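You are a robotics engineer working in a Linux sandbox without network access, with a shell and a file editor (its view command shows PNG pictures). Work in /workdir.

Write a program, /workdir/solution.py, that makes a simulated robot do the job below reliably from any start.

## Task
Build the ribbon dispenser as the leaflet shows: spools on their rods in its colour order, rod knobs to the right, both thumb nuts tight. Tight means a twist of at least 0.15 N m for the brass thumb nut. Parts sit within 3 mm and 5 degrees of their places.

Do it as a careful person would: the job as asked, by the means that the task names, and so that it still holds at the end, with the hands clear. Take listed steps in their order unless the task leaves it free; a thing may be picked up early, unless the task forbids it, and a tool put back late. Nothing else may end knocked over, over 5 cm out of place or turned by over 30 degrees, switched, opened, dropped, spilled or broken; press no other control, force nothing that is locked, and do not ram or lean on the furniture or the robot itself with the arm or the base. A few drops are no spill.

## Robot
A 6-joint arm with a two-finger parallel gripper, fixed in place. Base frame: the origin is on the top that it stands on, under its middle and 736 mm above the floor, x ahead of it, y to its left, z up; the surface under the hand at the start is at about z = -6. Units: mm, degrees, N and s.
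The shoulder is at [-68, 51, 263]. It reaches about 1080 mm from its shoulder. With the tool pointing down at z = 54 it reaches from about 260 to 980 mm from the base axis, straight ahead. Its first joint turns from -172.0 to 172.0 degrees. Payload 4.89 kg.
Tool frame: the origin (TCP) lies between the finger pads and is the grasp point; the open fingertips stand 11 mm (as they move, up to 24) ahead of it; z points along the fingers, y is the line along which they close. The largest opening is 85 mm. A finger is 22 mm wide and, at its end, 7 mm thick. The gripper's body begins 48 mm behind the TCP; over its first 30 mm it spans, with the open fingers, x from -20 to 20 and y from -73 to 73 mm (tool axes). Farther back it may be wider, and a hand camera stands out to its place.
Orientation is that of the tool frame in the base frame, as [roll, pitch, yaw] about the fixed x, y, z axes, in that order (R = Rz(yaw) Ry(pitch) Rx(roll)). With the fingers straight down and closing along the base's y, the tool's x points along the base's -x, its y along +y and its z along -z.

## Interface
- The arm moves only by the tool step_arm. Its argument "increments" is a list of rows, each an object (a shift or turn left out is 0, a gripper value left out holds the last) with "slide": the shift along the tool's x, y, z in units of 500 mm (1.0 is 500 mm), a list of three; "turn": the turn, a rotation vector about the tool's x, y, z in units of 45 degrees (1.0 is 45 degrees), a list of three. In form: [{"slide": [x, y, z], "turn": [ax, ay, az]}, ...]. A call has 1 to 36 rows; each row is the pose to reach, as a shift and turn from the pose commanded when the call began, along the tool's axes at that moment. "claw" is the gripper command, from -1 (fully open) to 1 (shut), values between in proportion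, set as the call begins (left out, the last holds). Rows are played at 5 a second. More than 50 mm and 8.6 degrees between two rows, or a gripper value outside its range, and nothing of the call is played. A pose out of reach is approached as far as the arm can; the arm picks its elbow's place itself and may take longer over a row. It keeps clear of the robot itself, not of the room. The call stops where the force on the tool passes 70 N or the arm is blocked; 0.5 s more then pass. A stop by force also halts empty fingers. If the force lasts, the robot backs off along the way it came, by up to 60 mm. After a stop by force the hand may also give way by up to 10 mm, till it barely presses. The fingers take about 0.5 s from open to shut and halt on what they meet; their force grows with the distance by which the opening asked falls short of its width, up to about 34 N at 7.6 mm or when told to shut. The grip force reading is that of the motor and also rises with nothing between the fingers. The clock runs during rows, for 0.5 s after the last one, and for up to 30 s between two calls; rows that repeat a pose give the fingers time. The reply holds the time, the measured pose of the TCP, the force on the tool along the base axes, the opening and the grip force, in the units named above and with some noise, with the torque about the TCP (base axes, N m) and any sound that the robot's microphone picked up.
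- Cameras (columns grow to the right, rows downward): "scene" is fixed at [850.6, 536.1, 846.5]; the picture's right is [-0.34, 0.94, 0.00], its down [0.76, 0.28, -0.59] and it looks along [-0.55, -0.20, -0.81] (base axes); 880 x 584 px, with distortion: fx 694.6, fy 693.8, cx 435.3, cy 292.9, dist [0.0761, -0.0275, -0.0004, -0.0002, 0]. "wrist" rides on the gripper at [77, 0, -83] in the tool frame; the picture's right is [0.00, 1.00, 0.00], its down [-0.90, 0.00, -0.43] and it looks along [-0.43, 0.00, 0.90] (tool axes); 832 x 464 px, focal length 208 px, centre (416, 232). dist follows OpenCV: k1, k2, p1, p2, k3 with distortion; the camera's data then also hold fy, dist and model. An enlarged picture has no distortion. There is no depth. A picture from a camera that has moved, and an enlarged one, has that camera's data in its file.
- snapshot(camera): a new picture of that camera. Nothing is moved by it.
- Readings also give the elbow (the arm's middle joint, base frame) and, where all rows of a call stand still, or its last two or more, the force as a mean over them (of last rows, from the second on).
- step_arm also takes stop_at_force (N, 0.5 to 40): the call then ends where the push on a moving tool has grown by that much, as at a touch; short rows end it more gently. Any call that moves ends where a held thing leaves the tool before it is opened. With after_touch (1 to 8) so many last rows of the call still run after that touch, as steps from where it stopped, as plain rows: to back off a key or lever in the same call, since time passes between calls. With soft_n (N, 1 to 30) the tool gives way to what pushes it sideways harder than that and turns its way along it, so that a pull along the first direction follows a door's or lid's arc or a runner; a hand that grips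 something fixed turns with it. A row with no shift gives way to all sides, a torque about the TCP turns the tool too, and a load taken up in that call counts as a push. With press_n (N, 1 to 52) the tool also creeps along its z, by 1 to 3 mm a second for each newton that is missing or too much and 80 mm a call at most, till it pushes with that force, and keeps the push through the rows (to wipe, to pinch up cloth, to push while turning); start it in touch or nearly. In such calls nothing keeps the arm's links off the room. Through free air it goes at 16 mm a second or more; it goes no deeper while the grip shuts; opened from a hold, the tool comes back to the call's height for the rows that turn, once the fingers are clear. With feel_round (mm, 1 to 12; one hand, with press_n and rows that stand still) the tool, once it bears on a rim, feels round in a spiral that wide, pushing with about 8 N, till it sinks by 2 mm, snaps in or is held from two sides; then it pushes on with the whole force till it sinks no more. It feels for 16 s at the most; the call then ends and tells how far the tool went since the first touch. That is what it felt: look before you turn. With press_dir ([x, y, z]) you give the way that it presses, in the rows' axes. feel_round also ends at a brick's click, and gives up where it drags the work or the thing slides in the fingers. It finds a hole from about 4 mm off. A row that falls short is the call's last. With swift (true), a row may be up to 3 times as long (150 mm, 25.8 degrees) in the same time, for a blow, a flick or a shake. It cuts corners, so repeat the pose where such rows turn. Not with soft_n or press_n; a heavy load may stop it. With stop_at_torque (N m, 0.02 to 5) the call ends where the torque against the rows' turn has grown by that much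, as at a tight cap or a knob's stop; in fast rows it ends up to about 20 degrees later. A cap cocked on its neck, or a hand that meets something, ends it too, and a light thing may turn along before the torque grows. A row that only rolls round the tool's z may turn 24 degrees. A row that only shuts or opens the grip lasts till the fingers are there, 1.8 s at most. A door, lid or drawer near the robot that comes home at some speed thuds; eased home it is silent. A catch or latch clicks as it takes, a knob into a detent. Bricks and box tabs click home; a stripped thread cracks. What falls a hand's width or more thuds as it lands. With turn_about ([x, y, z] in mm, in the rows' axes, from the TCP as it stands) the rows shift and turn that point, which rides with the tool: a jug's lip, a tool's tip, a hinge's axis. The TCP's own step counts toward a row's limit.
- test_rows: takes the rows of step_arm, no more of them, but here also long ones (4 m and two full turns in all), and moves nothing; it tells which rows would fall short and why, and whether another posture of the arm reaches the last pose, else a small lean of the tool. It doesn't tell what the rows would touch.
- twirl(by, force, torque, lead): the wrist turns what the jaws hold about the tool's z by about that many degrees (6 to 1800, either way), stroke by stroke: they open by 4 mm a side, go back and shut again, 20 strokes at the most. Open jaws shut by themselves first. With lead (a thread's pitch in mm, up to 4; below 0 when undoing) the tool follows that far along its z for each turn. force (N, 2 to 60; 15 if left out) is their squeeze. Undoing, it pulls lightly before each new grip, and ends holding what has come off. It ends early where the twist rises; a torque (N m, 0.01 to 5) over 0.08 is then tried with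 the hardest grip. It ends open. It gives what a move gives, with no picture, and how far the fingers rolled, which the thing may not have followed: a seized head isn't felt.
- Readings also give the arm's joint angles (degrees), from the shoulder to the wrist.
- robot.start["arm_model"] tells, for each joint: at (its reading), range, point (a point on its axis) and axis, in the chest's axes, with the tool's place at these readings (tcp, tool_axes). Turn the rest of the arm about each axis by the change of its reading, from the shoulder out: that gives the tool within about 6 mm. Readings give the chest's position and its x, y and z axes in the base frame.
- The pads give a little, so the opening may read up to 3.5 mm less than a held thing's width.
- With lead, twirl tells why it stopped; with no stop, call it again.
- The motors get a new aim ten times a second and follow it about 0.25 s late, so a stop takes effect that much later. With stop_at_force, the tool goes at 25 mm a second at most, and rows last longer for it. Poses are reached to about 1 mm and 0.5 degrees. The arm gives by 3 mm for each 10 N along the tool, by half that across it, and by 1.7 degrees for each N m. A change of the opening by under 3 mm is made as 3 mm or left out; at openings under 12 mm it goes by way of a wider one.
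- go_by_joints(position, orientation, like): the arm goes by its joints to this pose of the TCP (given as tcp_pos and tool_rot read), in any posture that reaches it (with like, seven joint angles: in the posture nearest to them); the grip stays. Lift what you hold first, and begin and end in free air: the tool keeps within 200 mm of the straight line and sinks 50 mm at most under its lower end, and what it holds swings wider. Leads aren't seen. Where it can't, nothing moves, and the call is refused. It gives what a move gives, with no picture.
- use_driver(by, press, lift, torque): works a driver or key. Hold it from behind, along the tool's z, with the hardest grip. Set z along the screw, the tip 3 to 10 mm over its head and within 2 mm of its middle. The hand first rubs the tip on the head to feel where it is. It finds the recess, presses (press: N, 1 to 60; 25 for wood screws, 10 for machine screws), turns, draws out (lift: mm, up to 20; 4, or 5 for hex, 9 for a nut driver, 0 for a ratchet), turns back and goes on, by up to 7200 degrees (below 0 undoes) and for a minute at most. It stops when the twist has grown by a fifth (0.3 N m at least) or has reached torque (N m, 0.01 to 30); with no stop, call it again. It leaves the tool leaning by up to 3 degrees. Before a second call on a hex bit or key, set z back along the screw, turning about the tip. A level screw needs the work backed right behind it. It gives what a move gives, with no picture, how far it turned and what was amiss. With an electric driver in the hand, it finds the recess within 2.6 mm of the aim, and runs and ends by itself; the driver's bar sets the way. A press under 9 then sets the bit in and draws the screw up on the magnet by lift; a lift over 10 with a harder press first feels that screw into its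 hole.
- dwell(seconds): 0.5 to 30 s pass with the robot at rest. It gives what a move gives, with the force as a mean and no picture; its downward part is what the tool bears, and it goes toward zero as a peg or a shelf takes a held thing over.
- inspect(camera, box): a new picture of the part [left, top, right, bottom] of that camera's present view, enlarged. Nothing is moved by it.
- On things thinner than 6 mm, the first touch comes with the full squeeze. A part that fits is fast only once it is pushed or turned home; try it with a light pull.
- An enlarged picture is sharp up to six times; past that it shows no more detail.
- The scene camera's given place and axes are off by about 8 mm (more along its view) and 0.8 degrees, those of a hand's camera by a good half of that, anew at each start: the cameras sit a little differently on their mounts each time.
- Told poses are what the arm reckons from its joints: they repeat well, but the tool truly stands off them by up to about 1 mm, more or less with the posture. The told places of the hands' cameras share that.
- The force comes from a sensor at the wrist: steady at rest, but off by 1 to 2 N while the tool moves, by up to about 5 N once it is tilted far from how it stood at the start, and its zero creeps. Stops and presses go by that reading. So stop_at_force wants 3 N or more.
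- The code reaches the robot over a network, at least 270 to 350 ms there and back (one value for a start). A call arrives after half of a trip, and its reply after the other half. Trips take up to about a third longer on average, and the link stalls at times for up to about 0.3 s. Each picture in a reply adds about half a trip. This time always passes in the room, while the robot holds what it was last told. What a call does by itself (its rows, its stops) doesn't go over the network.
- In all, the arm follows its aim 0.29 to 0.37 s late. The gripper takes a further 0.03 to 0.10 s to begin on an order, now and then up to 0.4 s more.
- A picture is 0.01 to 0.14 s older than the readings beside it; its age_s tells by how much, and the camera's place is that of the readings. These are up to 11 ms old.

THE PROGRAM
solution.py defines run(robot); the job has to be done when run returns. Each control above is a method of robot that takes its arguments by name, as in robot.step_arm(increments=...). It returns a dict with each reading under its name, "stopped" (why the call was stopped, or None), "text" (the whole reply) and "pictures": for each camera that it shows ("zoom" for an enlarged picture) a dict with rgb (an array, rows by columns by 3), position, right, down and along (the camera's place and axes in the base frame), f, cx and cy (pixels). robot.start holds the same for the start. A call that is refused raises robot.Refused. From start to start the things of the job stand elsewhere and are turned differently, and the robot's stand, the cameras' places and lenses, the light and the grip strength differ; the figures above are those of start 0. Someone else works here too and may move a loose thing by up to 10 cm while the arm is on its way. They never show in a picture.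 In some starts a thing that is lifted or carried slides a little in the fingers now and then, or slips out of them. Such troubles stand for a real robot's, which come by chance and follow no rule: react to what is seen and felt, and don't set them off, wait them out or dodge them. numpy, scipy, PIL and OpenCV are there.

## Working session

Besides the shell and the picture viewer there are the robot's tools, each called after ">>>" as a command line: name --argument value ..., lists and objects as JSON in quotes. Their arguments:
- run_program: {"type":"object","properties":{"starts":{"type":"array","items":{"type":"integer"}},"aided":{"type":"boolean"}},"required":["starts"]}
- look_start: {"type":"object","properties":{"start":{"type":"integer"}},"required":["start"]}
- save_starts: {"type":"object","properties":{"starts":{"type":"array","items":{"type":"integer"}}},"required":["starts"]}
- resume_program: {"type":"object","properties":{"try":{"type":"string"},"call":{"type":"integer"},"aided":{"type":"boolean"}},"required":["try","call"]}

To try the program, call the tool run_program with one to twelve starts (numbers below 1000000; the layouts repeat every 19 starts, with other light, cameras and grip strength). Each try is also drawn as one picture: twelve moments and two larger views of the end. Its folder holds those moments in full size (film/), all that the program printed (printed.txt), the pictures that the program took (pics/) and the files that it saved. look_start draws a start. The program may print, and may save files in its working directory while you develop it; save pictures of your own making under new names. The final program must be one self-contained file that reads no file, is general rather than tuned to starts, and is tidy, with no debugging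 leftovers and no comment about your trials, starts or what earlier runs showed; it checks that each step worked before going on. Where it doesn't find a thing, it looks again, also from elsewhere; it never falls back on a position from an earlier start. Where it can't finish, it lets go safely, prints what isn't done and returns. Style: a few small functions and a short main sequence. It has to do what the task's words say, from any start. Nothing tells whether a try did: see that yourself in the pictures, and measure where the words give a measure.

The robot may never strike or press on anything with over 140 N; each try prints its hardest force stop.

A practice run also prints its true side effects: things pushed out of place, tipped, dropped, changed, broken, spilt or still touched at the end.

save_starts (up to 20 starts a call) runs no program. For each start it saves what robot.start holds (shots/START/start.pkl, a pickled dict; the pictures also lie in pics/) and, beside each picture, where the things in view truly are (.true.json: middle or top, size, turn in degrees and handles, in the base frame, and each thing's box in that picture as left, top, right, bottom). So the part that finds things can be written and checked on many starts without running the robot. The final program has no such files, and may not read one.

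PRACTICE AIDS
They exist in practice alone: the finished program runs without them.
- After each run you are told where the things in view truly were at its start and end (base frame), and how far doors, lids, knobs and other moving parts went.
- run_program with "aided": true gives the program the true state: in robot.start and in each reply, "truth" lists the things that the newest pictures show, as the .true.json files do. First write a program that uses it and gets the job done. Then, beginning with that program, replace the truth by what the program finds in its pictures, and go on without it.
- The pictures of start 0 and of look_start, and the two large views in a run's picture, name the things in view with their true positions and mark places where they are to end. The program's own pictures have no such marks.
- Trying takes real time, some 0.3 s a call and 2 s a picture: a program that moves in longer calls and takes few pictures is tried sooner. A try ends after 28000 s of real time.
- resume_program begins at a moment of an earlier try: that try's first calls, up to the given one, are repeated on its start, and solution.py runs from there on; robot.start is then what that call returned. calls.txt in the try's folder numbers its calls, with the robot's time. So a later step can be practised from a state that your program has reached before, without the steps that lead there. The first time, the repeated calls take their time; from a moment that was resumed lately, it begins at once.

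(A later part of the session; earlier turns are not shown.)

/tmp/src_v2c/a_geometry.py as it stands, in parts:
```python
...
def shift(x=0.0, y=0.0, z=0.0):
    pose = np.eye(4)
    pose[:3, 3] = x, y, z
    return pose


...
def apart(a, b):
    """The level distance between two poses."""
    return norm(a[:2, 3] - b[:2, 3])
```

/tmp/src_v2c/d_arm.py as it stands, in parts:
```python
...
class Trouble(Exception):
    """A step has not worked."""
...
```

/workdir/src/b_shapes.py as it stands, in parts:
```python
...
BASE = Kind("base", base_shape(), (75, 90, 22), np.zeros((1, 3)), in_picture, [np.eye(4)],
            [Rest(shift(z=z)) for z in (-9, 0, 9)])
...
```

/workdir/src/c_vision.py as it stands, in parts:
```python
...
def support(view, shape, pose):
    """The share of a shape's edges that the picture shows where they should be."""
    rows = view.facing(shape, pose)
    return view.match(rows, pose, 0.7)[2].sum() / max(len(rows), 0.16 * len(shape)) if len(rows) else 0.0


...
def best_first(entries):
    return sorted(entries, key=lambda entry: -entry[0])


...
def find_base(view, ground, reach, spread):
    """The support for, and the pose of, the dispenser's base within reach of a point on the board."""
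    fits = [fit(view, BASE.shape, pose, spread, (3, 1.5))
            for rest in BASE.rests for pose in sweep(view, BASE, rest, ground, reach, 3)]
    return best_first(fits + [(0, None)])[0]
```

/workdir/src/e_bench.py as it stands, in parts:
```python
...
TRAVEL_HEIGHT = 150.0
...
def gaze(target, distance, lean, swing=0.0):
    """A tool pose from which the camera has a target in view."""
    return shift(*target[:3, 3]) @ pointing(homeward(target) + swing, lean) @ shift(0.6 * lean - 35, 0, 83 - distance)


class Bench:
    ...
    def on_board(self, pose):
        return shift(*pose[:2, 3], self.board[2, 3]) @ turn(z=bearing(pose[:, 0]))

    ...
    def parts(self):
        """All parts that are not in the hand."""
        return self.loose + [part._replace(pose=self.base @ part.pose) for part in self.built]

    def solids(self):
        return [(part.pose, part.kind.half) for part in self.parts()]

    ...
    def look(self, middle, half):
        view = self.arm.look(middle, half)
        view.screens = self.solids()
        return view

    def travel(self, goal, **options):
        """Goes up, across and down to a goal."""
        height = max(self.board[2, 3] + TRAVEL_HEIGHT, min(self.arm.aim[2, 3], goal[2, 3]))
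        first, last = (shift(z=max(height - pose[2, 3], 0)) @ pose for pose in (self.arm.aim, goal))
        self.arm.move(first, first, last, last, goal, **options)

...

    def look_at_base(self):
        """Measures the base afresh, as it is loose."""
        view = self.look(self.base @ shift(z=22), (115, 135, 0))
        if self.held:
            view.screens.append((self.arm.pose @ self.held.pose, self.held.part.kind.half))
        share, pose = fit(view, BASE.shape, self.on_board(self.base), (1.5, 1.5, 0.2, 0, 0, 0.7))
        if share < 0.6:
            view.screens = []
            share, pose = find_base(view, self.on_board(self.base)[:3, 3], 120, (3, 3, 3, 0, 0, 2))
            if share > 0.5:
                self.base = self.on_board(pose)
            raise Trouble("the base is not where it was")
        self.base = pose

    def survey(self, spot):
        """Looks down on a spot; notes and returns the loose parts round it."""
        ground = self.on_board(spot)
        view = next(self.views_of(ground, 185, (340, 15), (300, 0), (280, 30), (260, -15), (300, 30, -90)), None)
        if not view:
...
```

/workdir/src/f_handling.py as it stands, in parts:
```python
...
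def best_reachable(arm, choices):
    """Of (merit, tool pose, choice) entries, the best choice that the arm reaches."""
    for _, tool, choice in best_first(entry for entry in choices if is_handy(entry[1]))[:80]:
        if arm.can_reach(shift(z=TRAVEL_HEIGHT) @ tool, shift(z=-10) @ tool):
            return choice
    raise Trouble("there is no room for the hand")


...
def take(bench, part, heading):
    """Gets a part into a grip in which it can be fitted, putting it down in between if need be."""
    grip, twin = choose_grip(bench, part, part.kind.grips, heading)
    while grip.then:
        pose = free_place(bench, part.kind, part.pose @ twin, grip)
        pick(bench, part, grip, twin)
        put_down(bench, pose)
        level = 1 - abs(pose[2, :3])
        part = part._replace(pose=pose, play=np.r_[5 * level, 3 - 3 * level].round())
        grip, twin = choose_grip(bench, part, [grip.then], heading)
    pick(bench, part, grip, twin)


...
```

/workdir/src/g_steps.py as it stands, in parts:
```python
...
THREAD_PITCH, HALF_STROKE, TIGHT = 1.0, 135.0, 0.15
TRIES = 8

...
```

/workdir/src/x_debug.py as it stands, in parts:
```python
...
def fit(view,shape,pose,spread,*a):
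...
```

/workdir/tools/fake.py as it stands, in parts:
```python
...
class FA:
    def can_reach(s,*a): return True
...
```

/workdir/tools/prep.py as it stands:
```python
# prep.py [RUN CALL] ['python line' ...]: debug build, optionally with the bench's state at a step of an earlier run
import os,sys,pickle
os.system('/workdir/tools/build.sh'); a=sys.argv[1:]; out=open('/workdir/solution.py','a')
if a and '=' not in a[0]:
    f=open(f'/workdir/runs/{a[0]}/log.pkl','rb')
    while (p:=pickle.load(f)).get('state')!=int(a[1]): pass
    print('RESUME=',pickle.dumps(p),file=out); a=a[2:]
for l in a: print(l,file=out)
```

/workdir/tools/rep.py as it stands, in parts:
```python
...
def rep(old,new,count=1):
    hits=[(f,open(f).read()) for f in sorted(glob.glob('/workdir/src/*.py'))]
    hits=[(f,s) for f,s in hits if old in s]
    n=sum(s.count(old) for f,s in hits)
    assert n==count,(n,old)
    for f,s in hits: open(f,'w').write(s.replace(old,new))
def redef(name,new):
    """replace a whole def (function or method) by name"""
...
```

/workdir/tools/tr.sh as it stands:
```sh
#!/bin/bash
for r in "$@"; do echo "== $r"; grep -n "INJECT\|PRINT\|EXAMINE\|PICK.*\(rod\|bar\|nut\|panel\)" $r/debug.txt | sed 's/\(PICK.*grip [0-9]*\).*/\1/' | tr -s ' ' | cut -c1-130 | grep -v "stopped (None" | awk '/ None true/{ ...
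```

>>> resume_program --try "034_start4" --call 59 --aided true

```text
start 4: the program ran to its end; ended at 653 s after 198 calls; force stops 0; side effects: none; picture: runs/037_start4/film.png
truly, at the start (base frame, mm): green side panel middle [55.0, 375.0, 31.0], turned 52.0 degrees; green side panel middle [89.0, 418.0, 31.0], turned 52.0 degrees; spool rod middle [276.0, 639.0, 16.0], turned -128.0 degrees; spool rod middle [310.0, 683.0, 16.0], turned -128.0 degrees; pink ribbon spool middle [131.0, 277.0, 11.0], turned 52.0 degrees; red ribbon spool middle [431.0, 632.0, 11.0], turned 52.0 degrees; yellow ribbon spool middle [421.0, 475.0, 11.0], turned 63.0 degrees; teal ribbon spool middle [285.0, 259.0, 11.0], turned -129.0 degrees; purple ribbon spool middle [372.0, 558.0, 11.0], turned 52.0 degrees; blue ribbon spool middle [205.0, 320.0, 11.0], turned -41.0 degrees; guide bar middle [341.0, 729.0, 16.0], turned 142.0 degrees; brass thumb nut middle [309.0, 328.0, 7.0], turned -55.0 degrees; brass thumb nut middle [315.0, 389.0, 7.0], turned 172.0 degrees; cream work board middle [246.0, 479.0, 5.0], turned 52.0 degrees; dispenser base middle [226.0, 495.0, 25.0], turned 52.0 degrees
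truly, at the end (base frame, mm): green side panel middle [492.0, 589.0, 58.0], turned -175.0 degrees; green side panel middle [338.0, 559.0, 46.0], turned 81.0 degrees; spool rod middle [281.0, 642.0, 19.0], turned -122.0 degrees; spool rod middle [310.0, 683.0, 16.0], turned -128.0 degrees; pink ribbon spool middle [131.0, 277.0, 11.0], turned 52.0 degrees; red ribbon spool middle [438.0, 644.0, 11.0], turned 47.0 degrees; yellow ribbon spool middle [421.0, 475.0, 11.0], turned 63.0 degrees; teal ribbon spool middle [285.0, 260.0, 11.0], turned -129.0 degrees; purple ribbon spool middle [392.0, 619.0, 11.0], turned 57.0 degrees; blue ribbon spool middle [205.0, 321.0, 11.0], turned -41.0 degrees; guide bar middle [342.0, 729.0, 16.0], turned 142.0 degrees; brass thumb nut middle [309.0, 329.0, 7.0], turned -55.0 degrees; brass thumb nut middle [315.0, 389.0, 7.0], turned 172.0 degrees; cream work board middle [246.0, 479.0, 5.0], turned 52.0 degrees; dispenser base middle [351.0, 516.0, 37.0], turned 81.0 degrees; leaflet middle [-64.0, 556.0, 126.0], turned 54.0 degrees
left panel: a move was stopped (stopped in row 10: the force on the tool changed by as much as was asked; the commanded pose now lies on the row's line, as far along as the tool got).
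left panel: a move was stopped (stopped in row 11: the force on the tool changed by as much as was asked; the commanded pose now lies on the row's line, as far along as the tool got).
left panel: a move was stopped (stopped in row 10: the force on the tool changed by as much as was asked; the commanded pose now lies on the row's line, as far along as the tool got).
left panel: a move was stopped (stopped in row 13: the force on the tool changed by as much as was asked; the commanded pose now lies on the row's line, as far along as the tool got).
left panel: the part is not in the fingers.
left panel: a pose is out of reach.
left panel: a pose is out of reach.
left panel: the base is not where it was.
Not done: right panel, left panel, teal spool, purple spool, blue spool, rod of the teal spool's row, pink spool, red spool, yellow spool, rod of the pink spool's row, guide bar, left nut, right nut
```

```bash
cd /workdir; tools/tr.sh runs/037*
```

```text
== runs/037_start4
7: EXAMINE v1 panel [-120. 48. 17.] h90 [ 0. 0.9 -0.5] true [-119. 48. 18.]t119 [41. 17. 38.]t0
8: PICK panel grip 6
13:PRINT left panel: a move was stopped (stopped in row 10: the force on the tool changed by as much as was asked; the commanded p
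22: EXAMINE v6 panel [-120. 48. 18.] h90 [ 0. 0.9 -0.5] true [-119. 48. 18.]t118 [41. 17. 38.]t0
23: PICK panel grip 6
28:PRINT left panel: a move was stopped (stopped in row 11: the force on the tool changed by as much as was asked; the commanded p
37: EXAMINE v11 panel [-120. 48. 18.] h90 [ 0. 0.9 -0.5] true [-119. 48. 18.]t118 [43. 16. 38.]t0
38: PICK panel grip 6
43:PRINT left panel: a move was stopped (stopped in row 10: the force on the tool changed by as much as was asked; the commanded p
52: EXAMINE v16 panel [-120. 48. 18.] h90 [ 0. 0.9 -0.5] true [-119. 48. 18.]t118 [45. 15. 38.]t0
53: PICK panel grip 6
58:PRINT left panel: a move was stopped (stopped in row 13: the force on the tool changed by as much as was asked; the commanded p
67: EXAMINE v21 panel [-119. 48. 18.] h90 [ 0. 0.9 -0.5] true [-119. 48. 18.]t118 [47. 15. 38.]t0
68: PICK panel grip 6
84: PICK panel grip 2
91:PRINT left panel: the part is not in the fingers.
102: EXAMINE v29 panel [ 268. -148. 3.] h89 [ 0. 1. -0.] true [ 269. -148. 5.]t90 [47. 15. 38.]t0
103: PICK panel grip 3
120:PRINT left panel: a pose is out of reach.
126:PRINT left panel: a pose is out of reach.
135: EXAMINE v36 panel [ 240. -150. 59.] h-121 [-1. -0. -0.] true [ 241. -151. 59.]t90 [47. 15. 38.]t0
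136: PICK panel grip 1
147:PRINT left panel: the base is not where it was.
165:PRINT Not done: right panel, left panel, teal spool, purple spool, blue spool, rod of the teal spool's row, pink spool, red sp
```

```bash
cd /workdir && sed -n '84,92p;103,165p' runs/037_start4/debug.txt | cut -c1-230
```

```text
  PICK panel grip 2 [ 304.6 -155.7   29.4] [135.7  19.7  42.3   0. ]
    #172 t444 travel<hover_over [ 304.3 -155.9   84.7] F [ 2.6  0.9 -0.6] Tz 0.31 op 76.0 
  FIT v27 hover_over<pick 0.59 [ 298.8 -150.4   11.3] d [-0.4  0.  -1.2 -0.  -0.3 -0.1] -true green side [-1.  -0.8  6.7] tilt 90
    #174 t446 pick<pick [ 303.6 -156.6   79.5] F [ 2.6  0.4 -0.9] Tz 0.28 op 76.0 
    #175 t450 move_exactly<pick [ 304.2 -155.9   29.9] F [ 2.7  0.8 -0.7] Tz 0.29 op 76.0 
    #176 t451 move_exactly<pick [ 302.9 -155.9   29.9] F [ 2.6  0.9 -1.1] Tz 0.29 op 76.0 
    #177 t453 grip<pick [ 303.6 -156.3   31.5] F [3.5 0.9 3. ] Tz 0.31 op 0.0 
PRINT left panel: the part is not in the fingers.
    #178 t455 grip<release [ 303.5 -156.5   30.2] F [2.  0.8 2.2] Tz 0.29 op 8.0 
  PICK panel grip 3 [ 269.  -142.1   22.1] [321.1 -29.3 -33.5  -0. ]
    #196 t508 travel<hover_over [ 269.1 -142.3   77. ] F [-1.  -1.5  2.1] Tz 0.12 op 76.0 
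  FIT v32 hover_over<pick 0.93 [ 268.4 -147.6    3.8] d [ 0.   0.8  0.  -0.2 -0.1 -0. ] -true green side [-0.9  0.6 -0.7] tilt 90
    #198 t510 pick<pick [ 269. -142.   73.] F [-1.  -0.8  2.3] Tz 0.11 op 76.0 
    #199 t513 move_exactly<pick [ 268.9 -142.2   22.6] F [-1.1 -1.3  1.8] Tz 0.13 op 76.0 
    #200 t516 grip<pick [ 268.9 -142.    22.9] F [-0.8 -1.1  2. ] Tz 0.11 op 58.7 
  FIT v33 pick<pick 0.75 [ 268.  -147.8    4. ] d [ 0.3 -0.2 -0.3  0.1  0.4  0.2] -true green side [-0.5  1.  -0.5] tilt 90
    #203 t523 carry<put_down [ 254.6 -163.5   84.8] F [ 2.6  0.1 -1.3] Tz 0.19 op 58.7 
  FIT v34 look_at_held<carry 0.87 [ 241.  -150.2   79.1] d [ 0.  -0.1  0.  -0.   0.   0. ] -true green side [-0.4 -0.2  0.5] tilt 90
  FIT v34 look_at_held<carry 0.89 [ 240.9 -150.    79.3] d [-0.5 -0.1 -0.   0.   0.5 -0. ] -true green side [-0.5 -0.   0.7] tilt 90
    #205 t525 move_exactly<guide [ 252.9 -163.4   84.7] F [ 2.6 -0.  -1.5] Tz 0.18 op 58.7 
    #206 t526 move_exactly<guide [ 252.9 -163.4   84.7] F [ 2.4 -0.1 -1.2] Tz 0.16 op 58.7 
    #207 t528 move_exactly<guide [ 254.  -162.7   84.6] F [ 2.8 -0.1 -1.1] Tz 0.18 op 58.7 
    #208 t530 move_exactly<guide [ 254.5 -163.3   85.4] F [ 2.7 -0.  -1.2] Tz 0.18 op 58.7 
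    #209 t533 lower<insert [ 253.9 -163.3   64.2] F [ 2.4 -0.1  0. ] Tz 0.16 op 58.7 STOP
    #210 t535 grip<release [ 253.9 -163.4   64.1] F [ 2.7 -0.3 -0.5] Tz 0.16 op 72.4 
    #211 t537 release<put_down [ 278.7 -188.1  100.1] F [ 2.3  0.4 -1.2] Tz 0.17 op 72.4  out of reach, approached as far as the arm can: row 6 (row 6: joint 3 at its end (1 is at the shoulder); short by 10.0 mm and 0.0 degrees)
PRINT left panel: a pose is out of reach.
    #212 t539 grip<release [ 278.6 -188.1  100.2] F [ 2.3  0.6 -1.2] Tz 0.19 op 80.4 
    #213 t540 release<let_go [ 278.7 -189.9  103.1] F [ 2.7  0.3 -1. ] Tz 0.2 op 80.4  out of reach, approached as far as the arm can: row 1 (row 1: joint 3 at its end (1 is at the shoulder); short by 7.0 mm and 0.0 degrees)
STEP fit_panel -40.5 1 call 213
  test_rows can_reach<views_of would fall short: row 20, 21, 22 (row 20: joint 3 at its end (1 is at the shoulder); short by 6.0 mm and 3.0 degrees; another posture of the arm reaches the las
    #216 t542 travel<views_of [ 276.6 -189.5  138.3] F [ 2.4  0.2 -1.1] Tz 0.17 op 85.1  out of reach, approached as far as the arm can: row 2 (row 2: joint 3 at its end (1 is at the shoulder); short by 12.0 mm and 0.0 degrees)
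PRINT left panel: a pose is out of reach.
STEP fit_panel -40.5 1 call 216
  test_rows can_reach<views_of would fall short: row 20, 21, 22 (row 20: joint 3 at its end (1 is at the shoulder); short by 9.0 mm and 7.0 degrees; another posture of the arm reaches the las
    #219 t549 travel<views_of [ 274.9 -155.5  216.1] F [ 0.  -0.5 -0.1] Tz -0.01 op 85.1 
  SURVEY v35 purple[139 -73] yellow[ 104 -165] red[234 -74] rod[200  52] bar[255  56]
    #222 t556 travel<views_of [ 285.7 -157.4  163.9] F [-0.4 -0.  -0.1] Tz 0.02 op 85.1 
  test_rows can_reach<views_of would fall short: row 3, 4 (row 3: joint 3 at its end (1 is at the shoulder); short by 17.0 mm and 8.0 degrees; no clear posture reaches the last pose from here
    #226 t562 travel<views_of [ 226.8 -244.9  112. ] F [ 1.9  0.6 -0.2] Tz 0.15 op 85.1 
    #229 t568 travel<views_of [ 242.  -151.   162.8] F [-0.7 -0.1  0.8] Tz 0.01 op 85.1 
  EXAMINE v36 panel [ 240. -150.   59.] h-121 [-1. -0. -0.] true [ 241. -151.   59.]t90 [47. 15. 38.]t0
  PICK panel grip 1 [ 252.5 -137.3   80.7] [ 95.4 -45.2  -4.4  -0. ]
    #232 t591 travel<hover_over [ 252.4 -137.2  135.8] F [ 0.6 -1.7  0.8] Tz -0.14 op 30.4 
  FIT v39 hover_over<pick 0.78 [ 240.5 -149.3   58.4] d [ 0.4 -0.2  1.1 -0.2  0.   0.3] -true green side [-0.1  1.3 -0.2] tilt 90
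    #234 t593 pick<pick [ 253.4 -136.5  130.8] F [ 0.6 -1.1  1.1] Tz -0.08 op 30.4 
    #235 t597 move_exactly<pick [ 253.8 -137.    79.8] F [ 0.7 -2.   1. ] Tz -0.16 op 30.4 
    #236 t599 grip<pick [ 253.9 -137.    80. ] F [ 0.5 -1.6  1.1] Tz -0.12 op 8.0 
  FIT v40 pick<pick 0.75 [ 240.5 -149.8   58. ] d [ 0.5  0.1 -0.3 -0.  -0.3  0.1] -true green side [-0.1  0.8 -0.6] tilt 90
    #239 t608 carry<fit_panel [-40.2  -4.7  78.4] F [ 2.5  1.1 -0.4] Tz 0.25 op 8.0 
  FIT v41 look_at_held<carry 0.82 [-40.1  17.1  60.4] d [-0.   0.1  0.  -0.  -0.  -0. ] -true green side [-0.2 -0.2  0.8] tilt 1
  FIT v41 look_at_held<carry 0.91 [-40.1  17.6  60.5] d [ 0.3  0.1  0.3 -0.   0.2 -0. ] -true green side [-0.2  0.3  0.9] tilt 1
  FIT v42 look_at_base<fit_panel 0.56 [ 5.  -1.3 25.1] d [ 5.1 -0.9  0.1  0.   0.  -2. ] -true dispenser  [-0.7  0.2 -0.5] tilt 0
PRINT left panel: the base is not where it was.
    #243 t618 carry<put_down [ 253.8 -136.2  101.7] F [ 0.2 -1.4  0.4] Tz -0.09 op 8.0 
  FIT v43 look_at_held<carry 0.49 [ 240.8 -148.9   79.7] d [ 0.   0.2  0.   0.  -0.  -0. ] -true green side [-1.5 -1.  -2.9] tilt 88
  FIT v43 look_at_held<carry 0.90 [ 242.3 -147.3   83.1] d [-1.6  0.1 -3.9  0.   1.4 -0. ] -true green side [0.  0.6 0.5] tilt 88
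    #245 t620 move_exactly<guide [ 252.5 -137.7   97.7] F [ 0.4 -1.2  0.7] Tz -0.11 op 8.0 
    #246 t624 lower<insert [ 252.3 -138.    76.8] F [ 0.5 -1.6  1.3] Tz -0.14 op 8.0 STOP
    #247 t626 grip<release [ 252.3 -138.    76.7] F [ 0.4 -1.6  0.8] Tz -0.14 op 22.0 
    #248 t628 release<put_down [ 267.5 -121.6   97.4] F [ 0.5 -1.9  0.8] Tz -0.19 op 22.0  out of reach, approached as far as the arm can: row 4 (row 4: joint 3 at its end (1 is at the shoulder); short by 10.0 mm and 0.0 degrees)
    #249 t629 grip<release [ 267.3 -121.7   97.3] F [ 0.8 -2.   0.9] Tz -0.21 op 30.0 
    #250 t631 release<let_go [ 268.2 -119.6  101.5] F [ 0.6 -1.3  0.6] Tz -0.14 op 30.0  out of reach, approached as far as the arm can: row 2 (row 2: joint 3 at its end (1 is at the shoulder); short by 8.0 mm and 0.0 degrees)
STEP inspect_work 1 call 250
    #251 t632 travel<inspect_work [ 266.4 -120.   137.1] F [ 0.5 -1.5  0.2] Tz -0.13 op 85.1  out of reach, approached as far as the arm can: row 2 (row 2: joint 3 at its end (1 is at the shoulder); short by 13.0 mm and 0.0 degree
    #252 t638 travel<inspect_work [-36.3  29.  168.1] F [-0.5 -0.2  0.5] Tz 0.02 op 85.1 
    #253 t642 travel<inspect_work [-161.6   90.3  175.5] F [-0.2 -0.7  0.8] Tz 0.02 op 85.1 
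  FIT v44 look_at_base<inspect_work 0.13 [-148.8   31.6   25. ] d [ 0.6  0.8 -0.   0.   0.   0.3] -true pink ribbo [80.1 93.1 13.4] tilt 0
    #255 t651 travel<inspect_work [-138.5  -18.4  174.9] F [ 0.4  0.1 -0.5] Tz 0.02 op 85.1 
    #256 t653 travel<inspect_work [-136.9  -27.9  175. ] F [ 0.5  0.2 -0.6] Tz 0.03 op 85.1 
  FIT v45 look_at_base<inspect_work 0.15 [-148.6   29.6   25. ] d [ 0.8 -1.3 -0.   0.   0.   0.3] -true pink ribbo [80.4 91.1 13.4] tilt 0
PRINT Not done: right panel, left panel, teal spool, purple spool, blue spool, rod of the teal spool's row, pink spool, red spool, yellow spool, rod of the pink spool's row, guide bar, left nut, right nut
```

View /workdir/runs/037_start4/film.png

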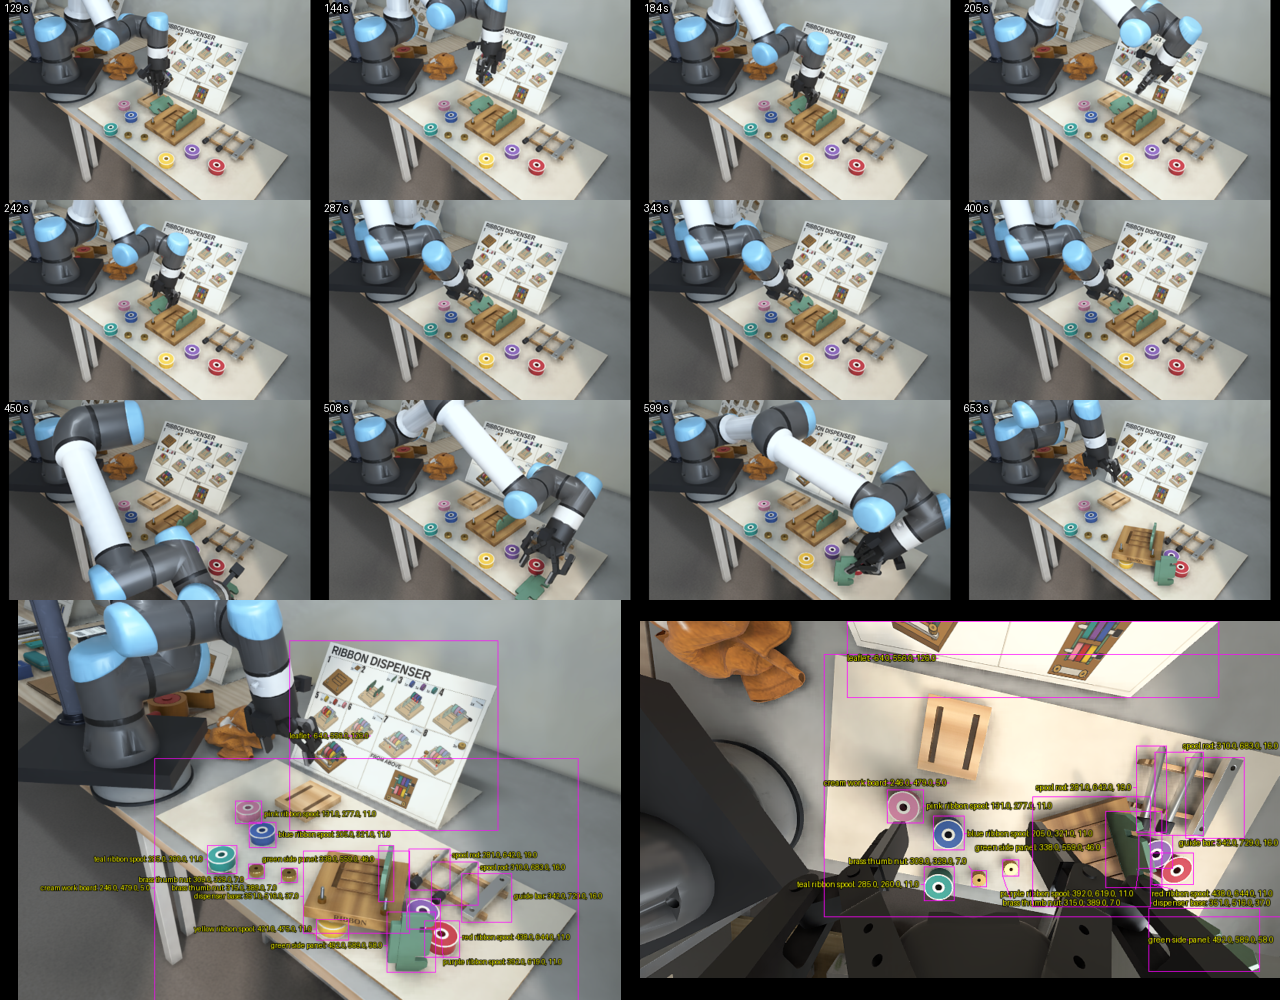

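```bash
cd /workdir && python3 - <<'E'
exec(open('tools/rep.py').read())
redef('look_at_base','''
    def look_at_base(self):
        """Measures the base afresh, as it is loose."""
        view = self.look(self.base @ shift(z=22), (115, 135, 0))
        for play in (1.5, 6):
            share, pose = fit(view, BASE.shape, self.on_board(self.base), (play, play, 0.2, 0, 0, play / 2))
            if share > 0.6 and apart(pose, self.base) < 2 * play:
                self.base = pose
                return
        self.travel(shift(z=330 - 83) @ gaze(self.base, 83, 0))
        view = self.look(self.base, (230, 230, 0))
        view.screens, others = [], view.screens[len(self.built):]
        pose = find_base(view, self.on_board(self.base)[:3, 3], 130, (3, 3, 3, 0, 0, 2))[1]
        view.screens = [(pose @ part.pose, part.kind.half) for part in self.built] + others
        if support(view, BASE.shape, pose) > 0.7:
            self.base = self.on_board(pose)
        raise Trouble("the base is not where it was")
'''.replace("shift(z=330 - 83) @ gaze(self.base, 83, 0)","gaze(self.base, 330, 0)"))
rep('''        return self.loose + [part._replace(pose=self.base @ part.pose) for part in self.built]''','''        return [part._replace(pose=self.base @ part.pose) for part in self.built] + self.loose''')
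rep('''        view.screens = self.solids()
        return view''','''        view.screens = self.solids()
        if self.held:
            view.screens.append((self.arm.pose @ self.held.pose, self.held.part.kind.half))
        return view''')
rep('return best_first(fits + [(0, None)])[0]','return best_first(fits + [(0, shift(*ground))])[0]')
rep('arm.can_reach(shift(z=TRAVEL_HEIGHT) @ tool, shift(z=-10) @ tool)','arm.can_reach(shift(z=110) @ tool @ shift(z=-65), shift(z=-10) @ tool)')
rep('''        level = 1 - abs(pose[2, :3])
''','''        level = 1 - abs(pose[2, :3])
        if level.min() > 0.02:
            raise Trouble("the part lay askew and has been laid flat")
''')
rep('TRIES = 8','TRIES = 10')
E
grep -n "def parts" -A8 src/e_bench.py; grep -n "\.parts()" src/*.py; python3 tools/prep.py "CHANCE=dict(panel=.6,spool=.15,rod=1,bar=1,nut=1)" "MAXDROPS=1"
```

```text
37:    def parts(self):
38-        """All parts that are not in the hand."""
39-        return [part._replace(pose=self.base @ part.pose) for part in self.built] + self.loose
40-
41-    def solids(self):
42-        return [(part.pose, part.kind.half) for part in self.parts()]
43-
44-    def clearance(self, points, own=None):
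45-        """How near points come to anything but the board and the part at own."""
src/e_bench.py:42:        return [(part.pose, part.kind.half) for part in self.parts()]
1568 solution.py
```

>>> run_program --starts '[5,13,14,17]' --aided true

```text
start 5: the program ran to its end; ended at 1888 s after 840 calls; force stops 0; side effects: none; picture: runs/038_start5/film.png
truly, at the start (base frame, mm): green side panel middle [82.0, 374.0, 37.0], turned 48.0 degrees; green side panel middle [119.0, 415.0, 37.0], turned 48.0 degrees; spool rod middle [319.0, 624.0, 22.0], turned -132.0 degrees; spool rod middle [356.0, 664.0, 22.0], turned -132.0 degrees; pink ribbon spool middle [151.0, 271.0, 16.0], turned 48.0 degrees; red ribbon spool middle [458.0, 597.0, 16.0], turned 99.0 degrees; yellow ribbon spool middle [470.0, 475.0, 16.0], turned 48.0 degrees; teal ribbon spool middle [333.0, 267.0, 15.0], turned 37.0 degrees; purple ribbon spool middle [410.0, 536.0, 16.0], turned 48.0 degrees; blue ribbon spool middle [207.0, 342.0, 16.0], turned 48.0 degrees; guide bar middle [390.0, 708.0, 21.0], turned 138.0 degrees; brass thumb nut middle [289.0, 334.0, 12.0], turned -144.0 degrees; brass thumb nut middle [354.0, 388.0, 12.0], turned -178.0 degrees; leaflet middle [15.0, 648.0, 132.0], turned 43.0 degrees; dispenser base middle [260.0, 482.0, 30.0], turned 48.0 degrees; cream work board middle [279.0, 466.0, 10.0], turned 48.0 degrees
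truly, at the end (base frame, mm): green side panel middle [220.0, 463.0, 43.0], turned 48.0 degrees; green side panel middle [275.0, 523.0, 43.0], turned 48.0 degrees; spool rod middle [228.0, 517.0, 58.0], turned 138.0 degrees; spool rod middle [272.0, 476.0, 58.0], turned -42.0 degrees; pink ribbon spool middle [254.0, 457.0, 56.0], turned 138.0 degrees; red ribbon spool middle [269.0, 473.0, 56.0], turned 137.0 degrees; yellow ribbon spool middle [283.0, 489.0, 56.0], turned 137.0 degrees; teal ribbon spool middle [210.0, 497.0, 56.0], turned 138.0 degrees; purple ribbon spool middle [225.0, 514.0, 56.0], turned 137.0 degrees; blue ribbon spool middle [240.0, 531.0, 56.0], turned 138.0 degrees; guide bar middle [312.0, 435.0, 39.0], turned 48.0 degrees; brass thumb nut middle [345.0, 471.0, 51.0], turned -121.0 degrees; brass thumb nut middle [278.0, 398.0, 51.0], turned 178.0 degrees; dispenser base middle [260.0, 482.0, 30.0], turned 48.0 degrees; cream work board middle [279.0, 465.0, 10.0], turned 48.0 degrees; leaflet middle [15.0, 648.0, 132.0], turned 43.0 degrees
rod of the pink spool's row: the part is not in the fingers.
The dispenser is built.

start 13: the program ran to its end; ended at 1659 s after 728 calls; force stops 0; side effects: none; picture: runs/038_start13/film.png
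truly, at the start (base frame, mm): green side panel middle [356.0, 150.0, 31.0], turned -2.0 degrees; green side panel middle [411.0, 148.0, 31.0], turned -2.0 degrees; spool rod middle [700.0, 127.0, 16.0], turned 178.0 degrees; spool rod middle [755.0, 125.0, 16.0], turned 178.0 degrees; pink ribbon spool middle [321.0, 31.0, 10.0], turned -2.0 degrees; red ribbon spool middle [757.0, 7.0, 10.0], turned 83.0 degrees; yellow ribbon spool middle [682.0, -83.0, 10.0], turned -2.0 degrees; teal ribbon spool middle [422.0, -60.0, 10.0], turned -175.0 degrees; purple ribbon spool middle [690.0, 2.0, 10.0], turned -2.0 degrees; blue ribbon spool middle [411.0, 32.0, 10.0], turned -2.0 degrees; guide bar middle [810.0, 127.0, 16.0], turned 88.0 degrees; brass thumb nut middle [561.0, -61.0, 7.0], turned 54.0 degrees; brass thumb nut middle [612.0, -63.0, 7.0], turned 38.0 degrees; leaflet middle [639.0, 344.0, 126.0], turned -1.0 degrees
truly, at the end (base frame, mm): green side panel middle [513.0, 101.0, 37.0], turned -2.0 degrees; green side panel middle [594.0, 97.0, 37.0], turned -3.0 degrees; spool rod middle [559.0, 129.0, 52.0], turned -92.0 degrees; spool rod middle [556.0, 69.0, 52.0], turned -92.0 degrees; pink ribbon spool middle [529.0, 70.0, 50.0], turned 87.0 degrees; red ribbon spool middle [551.0, 69.0, 50.0], turned 87.0 degrees; yellow ribbon spool middle [573.0, 69.0, 50.0], turned 87.0 degrees; teal ribbon spool middle [532.0, 130.0, 50.0], turned -92.0 degrees; purple ribbon spool middle [555.0, 129.0, 50.0], turned 87.0 degrees; blue ribbon spool middle [577.0, 128.0, 50.0], turned 88.0 degrees; guide bar middle [550.0, 12.0, 33.0], turned 178.0 degrees; brass thumb nut middle [500.0, 14.0, 45.0], turned 34.0 degrees; brass thumb nut middle [600.0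, 10.0, 45.0], turned 29.0 degrees; dispenser base middle [553.0, 82.0, 24.0], turned -3.0 degrees; cream work board middle [552.0, 57.0, 4.0], turned -2.0 degrees; leaflet middle [639.0, 344.0, 126.0], turned -1.0 degrees
rod of the pink spool's row: the part is not in the fingers.
Not done: yellow spool

start 14: the program ran to its end; ended at 1993 s after 879 calls; force stops 0; side effects: none; picture: runs/038_start14/film.png
truly, at the start (base frame, mm): green side panel middle [141.0, 357.0, 32.0], turned 41.0 degrees; green side panel middle [183.0, 393.0, 32.0], turned 41.0 degrees; spool rod middle [408.0, 575.0, 18.0], turned -139.0 degrees; spool rod middle [449.0, 611.0, 18.0], turned -139.0 degrees; pink ribbon spool middle [197.0, 247.0, 12.0], turned 41.0 degrees; red ribbon spool middle [559.0, 539.0, 12.0], turned 41.0 degrees; yellow ribbon spool middle [518.0, 406.0, 12.0], turned 75.0 degrees; teal ribbon spool middle [327.0, 168.0, 10.0], turned -18.0 degrees; purple ribbon spool middle [487.0, 477.0, 12.0], turned 41.0 degrees; blue ribbon spool middle [274.0, 334.0, 12.0], turned 132.0 degrees; guide bar middle [489.0, 651.0, 17.0], turned 131.0 degrees; brass thumb nut middle [345.0, 298.0, 8.0], turned -141.0 degrees; brass thumb nut middle [456.0, 352.0, 8.0], turned 41.0 degrees; leaflet middle [149.0, 648.0, 127.0], turned 37.0 degrees; dispenser base middle [332.0, 442.0, 26.0], turned 41.0 degrees; cream work board middle [348.0, 424.0, 6.0], turned 41.0 degrees
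truly, at the end (base frame, mm): green side panel middle [290.0, 429.0, 38.0], turned 40.0 degrees; green side panel middle [352.0, 481.0, 38.0], turned 41.0 degrees; spool rod middle [304.0, 481.0, 54.0], turned -49.0 degrees; spool rod middle [343.0, 435.0, 54.0], turned -49.0 degrees; pink ribbon spool middle [324.0, 418.0, 52.0], turned 131.0 degrees; red ribbon spool middle [340.0, 432.0, 52.0], turned 131.0 degrees; yellow ribbon spool middle [357.0, 447.0, 52.0], turned 131.0 degrees; teal ribbon spool middle [284.0, 464.0, 52.0], turned -49.0 degrees; purple ribbon spool middle [301.0, 478.0, 52.0], turned 131.0 degrees; blue ribbon spool middle [318.0, 492.0, 52.0], turned -49.0 degrees; guide bar middle [377.0, 388.0, 35.0], turned -140.0 degrees; brass thumb nut middle [340.0, 357.0, 47.0], turned -124.0 degrees; brass thumb nut middle [416.0, 422.0, 47.0], turned 38.0 degrees; dispenser base middle [332.0, 442.0, 26.0], turned 41.0 degrees; cream work board middle [348.0, 424.0, 6.0], turned 41.0 degrees; leaflet middle [149.0, 648.0, 127.0], turned 37.0 degrees
left panel: the part is not in the fingers.
purple spool: a move was stopped (stopped in row 10: the force on the tool changed by as much as was asked; the commanded pose now lies on the row's line, as far along as the tool got).
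pink spool: the part is not in the fingers.
yellow spool: the part is not in the fingers.
left nut: the part is not in the fingers.
The dispenser is built.

start 17: the program ran to its end; ended at 1986 s after 871 calls; force stops 0; side effects: none; picture: runs/038_start17/film.png
truly, at the start (base frame, mm): green side panel middle [318.0, 121.0, 36.0], turned -5.0 degrees; green side panel middle [373.0, 116.0, 36.0], turned -5.0 degrees; spool rod middle [660.0, 80.0, 21.0], turned 175.0 degrees; spool rod middle [715.0, 75.0, 21.0], turned 175.0 degrees; pink ribbon spool middle [277.0, 4.0, 15.0], turned -5.0 degrees; red ribbon spool middle [739.0, -54.0, 15.0], turned -5.0 degrees; yellow ribbon spool middle [617.0, -122.0, 15.0], turned -122.0 degrees; teal ribbon spool middle [281.0, -139.0, 14.0], turned -92.0 degrees; purple ribbon spool middle [644.0, -45.0, 15.0], turned -5.0 degrees; blue ribbon spool middle [366.0, -74.0, 15.0], turned 66.0 degrees; guide bar middle [771.0, 74.0, 20.0], turned 85.0 degrees; brass thumb nut middle [448.0, -96.0, 11.0], turned 44.0 degrees; brass thumb nut middle [548.0, -136.0, 11.0], turned 98.0 degrees; dispenser base middle [512.0, 42.0, 29.0], turned -5.0 degrees; cream work board middle [509.0, 18.0, 9.0], turned -5.0 degrees; leaflet middle [536.0, 338.0, 131.0], turned 5.0 degrees
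truly, at the end (base frame, mm): green side panel middle [473.0, 64.0, 42.0], turned -5.0 degrees; green side panel middle [554.0, 56.0, 42.0], turned -6.0 degrees; spool rod middle [521.0, 90.0, 57.0], turned 84.0 degrees; spool rod middle [515.0, 30.0, 57.0], turned -96.0 degrees; pink ribbon spool middle [488.0, 33.0, 55.0], turned 84.0 degrees; red ribbon spool middle [510.0, 30.0, 55.0], turned 84.0 degrees; yellow ribbon spool middle [532.0, 28.0, 55.0], turned -96.0 degrees; teal ribbon spool middle [494.0, 92.0, 55.0], turned -96.0 degrees; purple ribbon spool middle [516.0, 90.0, 55.0], turned -96.0 degrees; blue ribbon spool middle [538.0, 88.0, 55.0], turned 84.0 degrees; guide bar middle [505.0, -27.0, 38.0], turned 174.0 degrees; brass thumb nut middle [455.0, -22.0, 50.0], turned 27.0 degrees; brass thumb nut middle [555.0, -32.0, 50.0], turned 90.0 degrees; dispenser base middle [512.0, 42.0, 29.0], turned -6.0 degrees; cream work board middle [509.0, 18.0, 9.0], turned -5.0 degrees; leaflet middle [536.0, 338.0, 131.0], turned 5.0 degrees
red spool: the part is not in the fingers.
The dispenser is built.
```

```bash
cd /workdir; N=30 tools/tr.sh runs/038*
```

```text
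== runs/038_start13
19: PICK panel grip 0
27:INJECT panel [-88.2 47.5 56.2]
38: EXAMINE v12 panel [-88. 48. 28.] h91 [-0. 0. 1.] true [-199. 62. 32.]t0 [-87. 47. 29.]t0
39: PICK panel grip 0
63: EXAMINE v21 panel [-200. 61. 31.] h90 [-0. 0. 1.] true [-199. 62. 32.]t0 [42. 18. 38.]t0
64: PICK panel grip 0
195: PICK rod grip 0
206:INJECT rod [144.5 50.7 24.7]
217: EXAMINE v61 rod [146. 51. 16.] h90 [-0. -0. 1.] true [147. 51. 17.]t90 [201. 50. 17.]t90
219: PICK rod grip 0
262:INJECT pink [-161.6 -128.3 43.3]
273: EXAMINE v78 pink [-159. -120. 27.] h-85 [-1. 0. 0.] true [-158. -120. 26.]t90
375: EXAMINE v106 rod [200. 50. 17.] h90 [-0. 0. 1.] true [ 5. 49. 53.]t90 [201. 50. 17.]t90
380: PICK rod grip 0
392:INJECT rod [117.6 -13.8 73.6]
394:PRINT rod of the pink spool's row: the part is not in the fingers.
403: EXAMINE v117 rod [117. -14. 19.] h-179 [0.2 0. 1. ] true [ 5. 49. 53.]t90 [118. -14. 20.]t80
405: PICK rod grip 3
419: PICK rod grip 1
459: PICK bar grip 0
467:INJECT bar [145.3 -95.5 40.2]
478: EXAMINE v137 bar [145. -97. 4.] h-17 [-0. -0. 1.] true [146. -96. 5.]t0
479: PICK bar grip 0
503: PICK nut grip 0
570: PICK nut grip 0
688:PRINT Not done: yellow spool
== runs/038_start14
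19: PICK panel grip 0
27:INJECT panel [-74.5 43.3 58.1]
38: EXAMINE v12 panel [-45. 44. 28.] h90 [0. 1. 0.1] true [-201. 61. 32.]t0 [-46. 44. 29.]t85
39: PICK panel grip 2
53: PICK panel grip 1
75: EXAMINE v24 panel [-200. 61. 31.] h90 [0. 0. 1.] true [-201. 61. 32.]t0 [41. 17. 38.]t0
76: PICK panel grip 0
89:INJECT panel [-40.7 17.3 38.1]
91:PRINT left panel: the part is not in the fingers.
100: EXAMINE v32 panel [-41. 17. 37.] h90 [-0. 0. 1.] true [-41. 17. 38.]t0 [41. 17. 38.]t0
101: PICK panel grip 0
164:PRINT purple spool: a move was stopped (stopped in row 10: the force on the tool changed by as much as was asked; the commande
173: EXAMINE v53 purple [178. -98. 11.] h-105 [0. 0. 1.] true [177. -97. 12.]t0
201:INJECT purple [ 4.4 -20.6 55.2]
212: EXAMINE v64 purple [ 4. -12. 48.] h-180 [-1. 0. 0.] true [ 4. -12. 48.]t90
291: PICK rod grip 0
299:INJECT rod [144.3 50.8 32.9]
310: EXAMINE v88 rod [145. 50. 17.] h90 [-0. -0. 1.] true [145. 50. 18.]t90 [198. 50. 18.]t90
312: PICK rod grip 0
370:INJECT pink [-160.1 -149.9 34.2]
372:PRINT pink spool: the part is not in the fingers.
381: EXAMINE v110 pink [-160. -150. 27.] h90 [-1. 0. 0.] true [-161. -150. 27.]t90
452:INJECT yellow [ 140.4 -149.7 41.5]
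454:PRINT yellow spool: the part is not in the fingers.
463: EXAMINE v132 yellow [ 139. -149. 27.] h1 [-1. 0. 0.] true [ 139. -149. 27.]t90
491: EXAMINE v141 rod [199. 50. 18.] h90 [-0. 0. 1.] true [ 3. 48. 54.]t90 [198. 50. 18.]t90
496: PICK rod grip 0
504:INJECT rod [161.9 39.4 50.2]
516: EXAMINE v150 rod [170. 37. 18.] h117 [0. 0. 1.] true [ 3. 48. 54.]t90 [170. 38. 18.]t89
521: PICK rod grip 0
== runs/038_start17
19: PICK panel grip 0
27:INJECT panel [-73.2 43.4 57.9]
38: EXAMINE v12 panel [-45. 43. 28.] h90 [0. 1. 0.1] true [-200. 60. 32.]t0 [-45. 43. 28.]t85
39: PICK panel grip 2
54: PICK panel grip 1
76: EXAMINE v24 panel [-200. 60. 31.] h90 [0. 0. 1.] true [-200. 60. 32.]t0 [41. 17. 38.]t0
77: PICK panel grip 9
92: PICK panel grip 0
100:INJECT panel [-117.2 -35.4 56.4]
111: EXAMINE v33 panel [-117. -35. 29.] h55 [0. 0. 1.] true [-117. -36. 29.]t0 [41. 17. 38.]t0
112: PICK panel grip 0
141:INJECT teal [-166.4 -109.3 59.5]
152: EXAMINE v45 teal [-154. -70. 11.] h130 [0. 0. 1.] true [-155. -69. 11.]t0
271: PICK rod grip 0
279:INJECT rod [120.4 60.4 49.7]
290: EXAMINE v80 rod [138. 77. 14.] h146 [0.1 0. 1. ] true [138. 75. 7.]t92 [200. 51. 17.]t90
292: PICK rod grip 4
306: PICK rod grip 1
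349:INJECT pink [-230.6 -59.4 23. ]
360: EXAMINE v100 pink [-230. -59. 10.] h-78 [0. 0. 1.] true [-230. -59. 11.]t0
411:INJECT red [159.9 -89.5 27.1]
413:PRINT red spool: the part is not in the fingers.
422: EXAMINE v116 red [152. -89. 26.] h-93 [-1. 0. 0.] true [152. -89. 26.]t90
482: EXAMINE v134 rod [199. 51. 17.] h90 [-0. 0. 1.] true [ 5. 48. 53.]t90 [199. 51. 17.]t90
484: PICK rod grip 0
492:INJECT rod [124.4 -6. 97.7]
503: EXAMINE v141 rod [130. -5. 18.] h174 [ 0.1 -0. 1. ] true [ 5. 48. 53.]t90 [130. -5. 18.]t81
505: PICK rod grip 5
521: PICK rod grip 1
556: PICK bar grip 0
== runs/038_start5
19: PICK panel grip 0
27:INJECT panel [-145. 61.2 43.4]
38: EXAMINE v12 panel [-145. 62. 31.] h90 [0. 0. 1.] true [-199. 62. 33.]t0 [-144. 61. 33.]t0
39: PICK panel grip 0
61: EXAMINE v21 panel [-200. 62. 31.] h90 [-0. 0. 1.] true [-199. 62. 33.]t0 [41. 16. 39.]t0
62: PICK panel grip 0
70:INJECT panel [-174.2 54.1 59.8]
81: EXAMINE v27 panel [-140. 54. 20.] h90 [-0. 1. 0.] true [-140. 54. 21.]t90 [41. 16. 39.]t0
82: PICK panel grip 2
98: PICK panel grip 1
234: PICK rod grip 0
245:INJECT rod [119.3 59.5 49.6]
256: EXAMINE v69 rod [137. 76. 6.] h152 [-0. 0. 1.] true [137. 75. 8.]t92 [201. 48. 18.]t90
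258: PICK rod grip 5
272: PICK rod grip 1
369:INJECT red [ 13.3 -103.6 66.1]
380: EXAMINE v103 red [ 15. -124. 26.] h11 [-1. 0. 0.] true [ 15. -124. 26.]t90
448: EXAMINE v121 rod [203. 49. 11.] h87 [-0.1 0. 1. ] true [ 4. 47. 54.]t90 [200. 48. 18.]t90
453: PICK rod grip 0
465:INJECT rod [119.9 -12.7 74.3]
467:PRINT rod of the pink spool's row: the part is not in the fingers.
476: EXAMINE v132 rod [112. -12. 20.] h-180 [ 0.2 -0. 1. ] true [ 4. 47. 54.]t90 [112. -13. 21.]t80
478: PICK rod grip 3
492: PICK rod grip 1
528: PICK bar grip 0
536:INJECT bar [245.8 40.7 26.5]
549: EXAMINE v152 bar [247. 40. 16.] h83 [-0. -0. 1.] true [247. 39. 17.]t0
550: PICK bar grip 0
573: PICK nut grip 0
654: PICK nut grip 0
```

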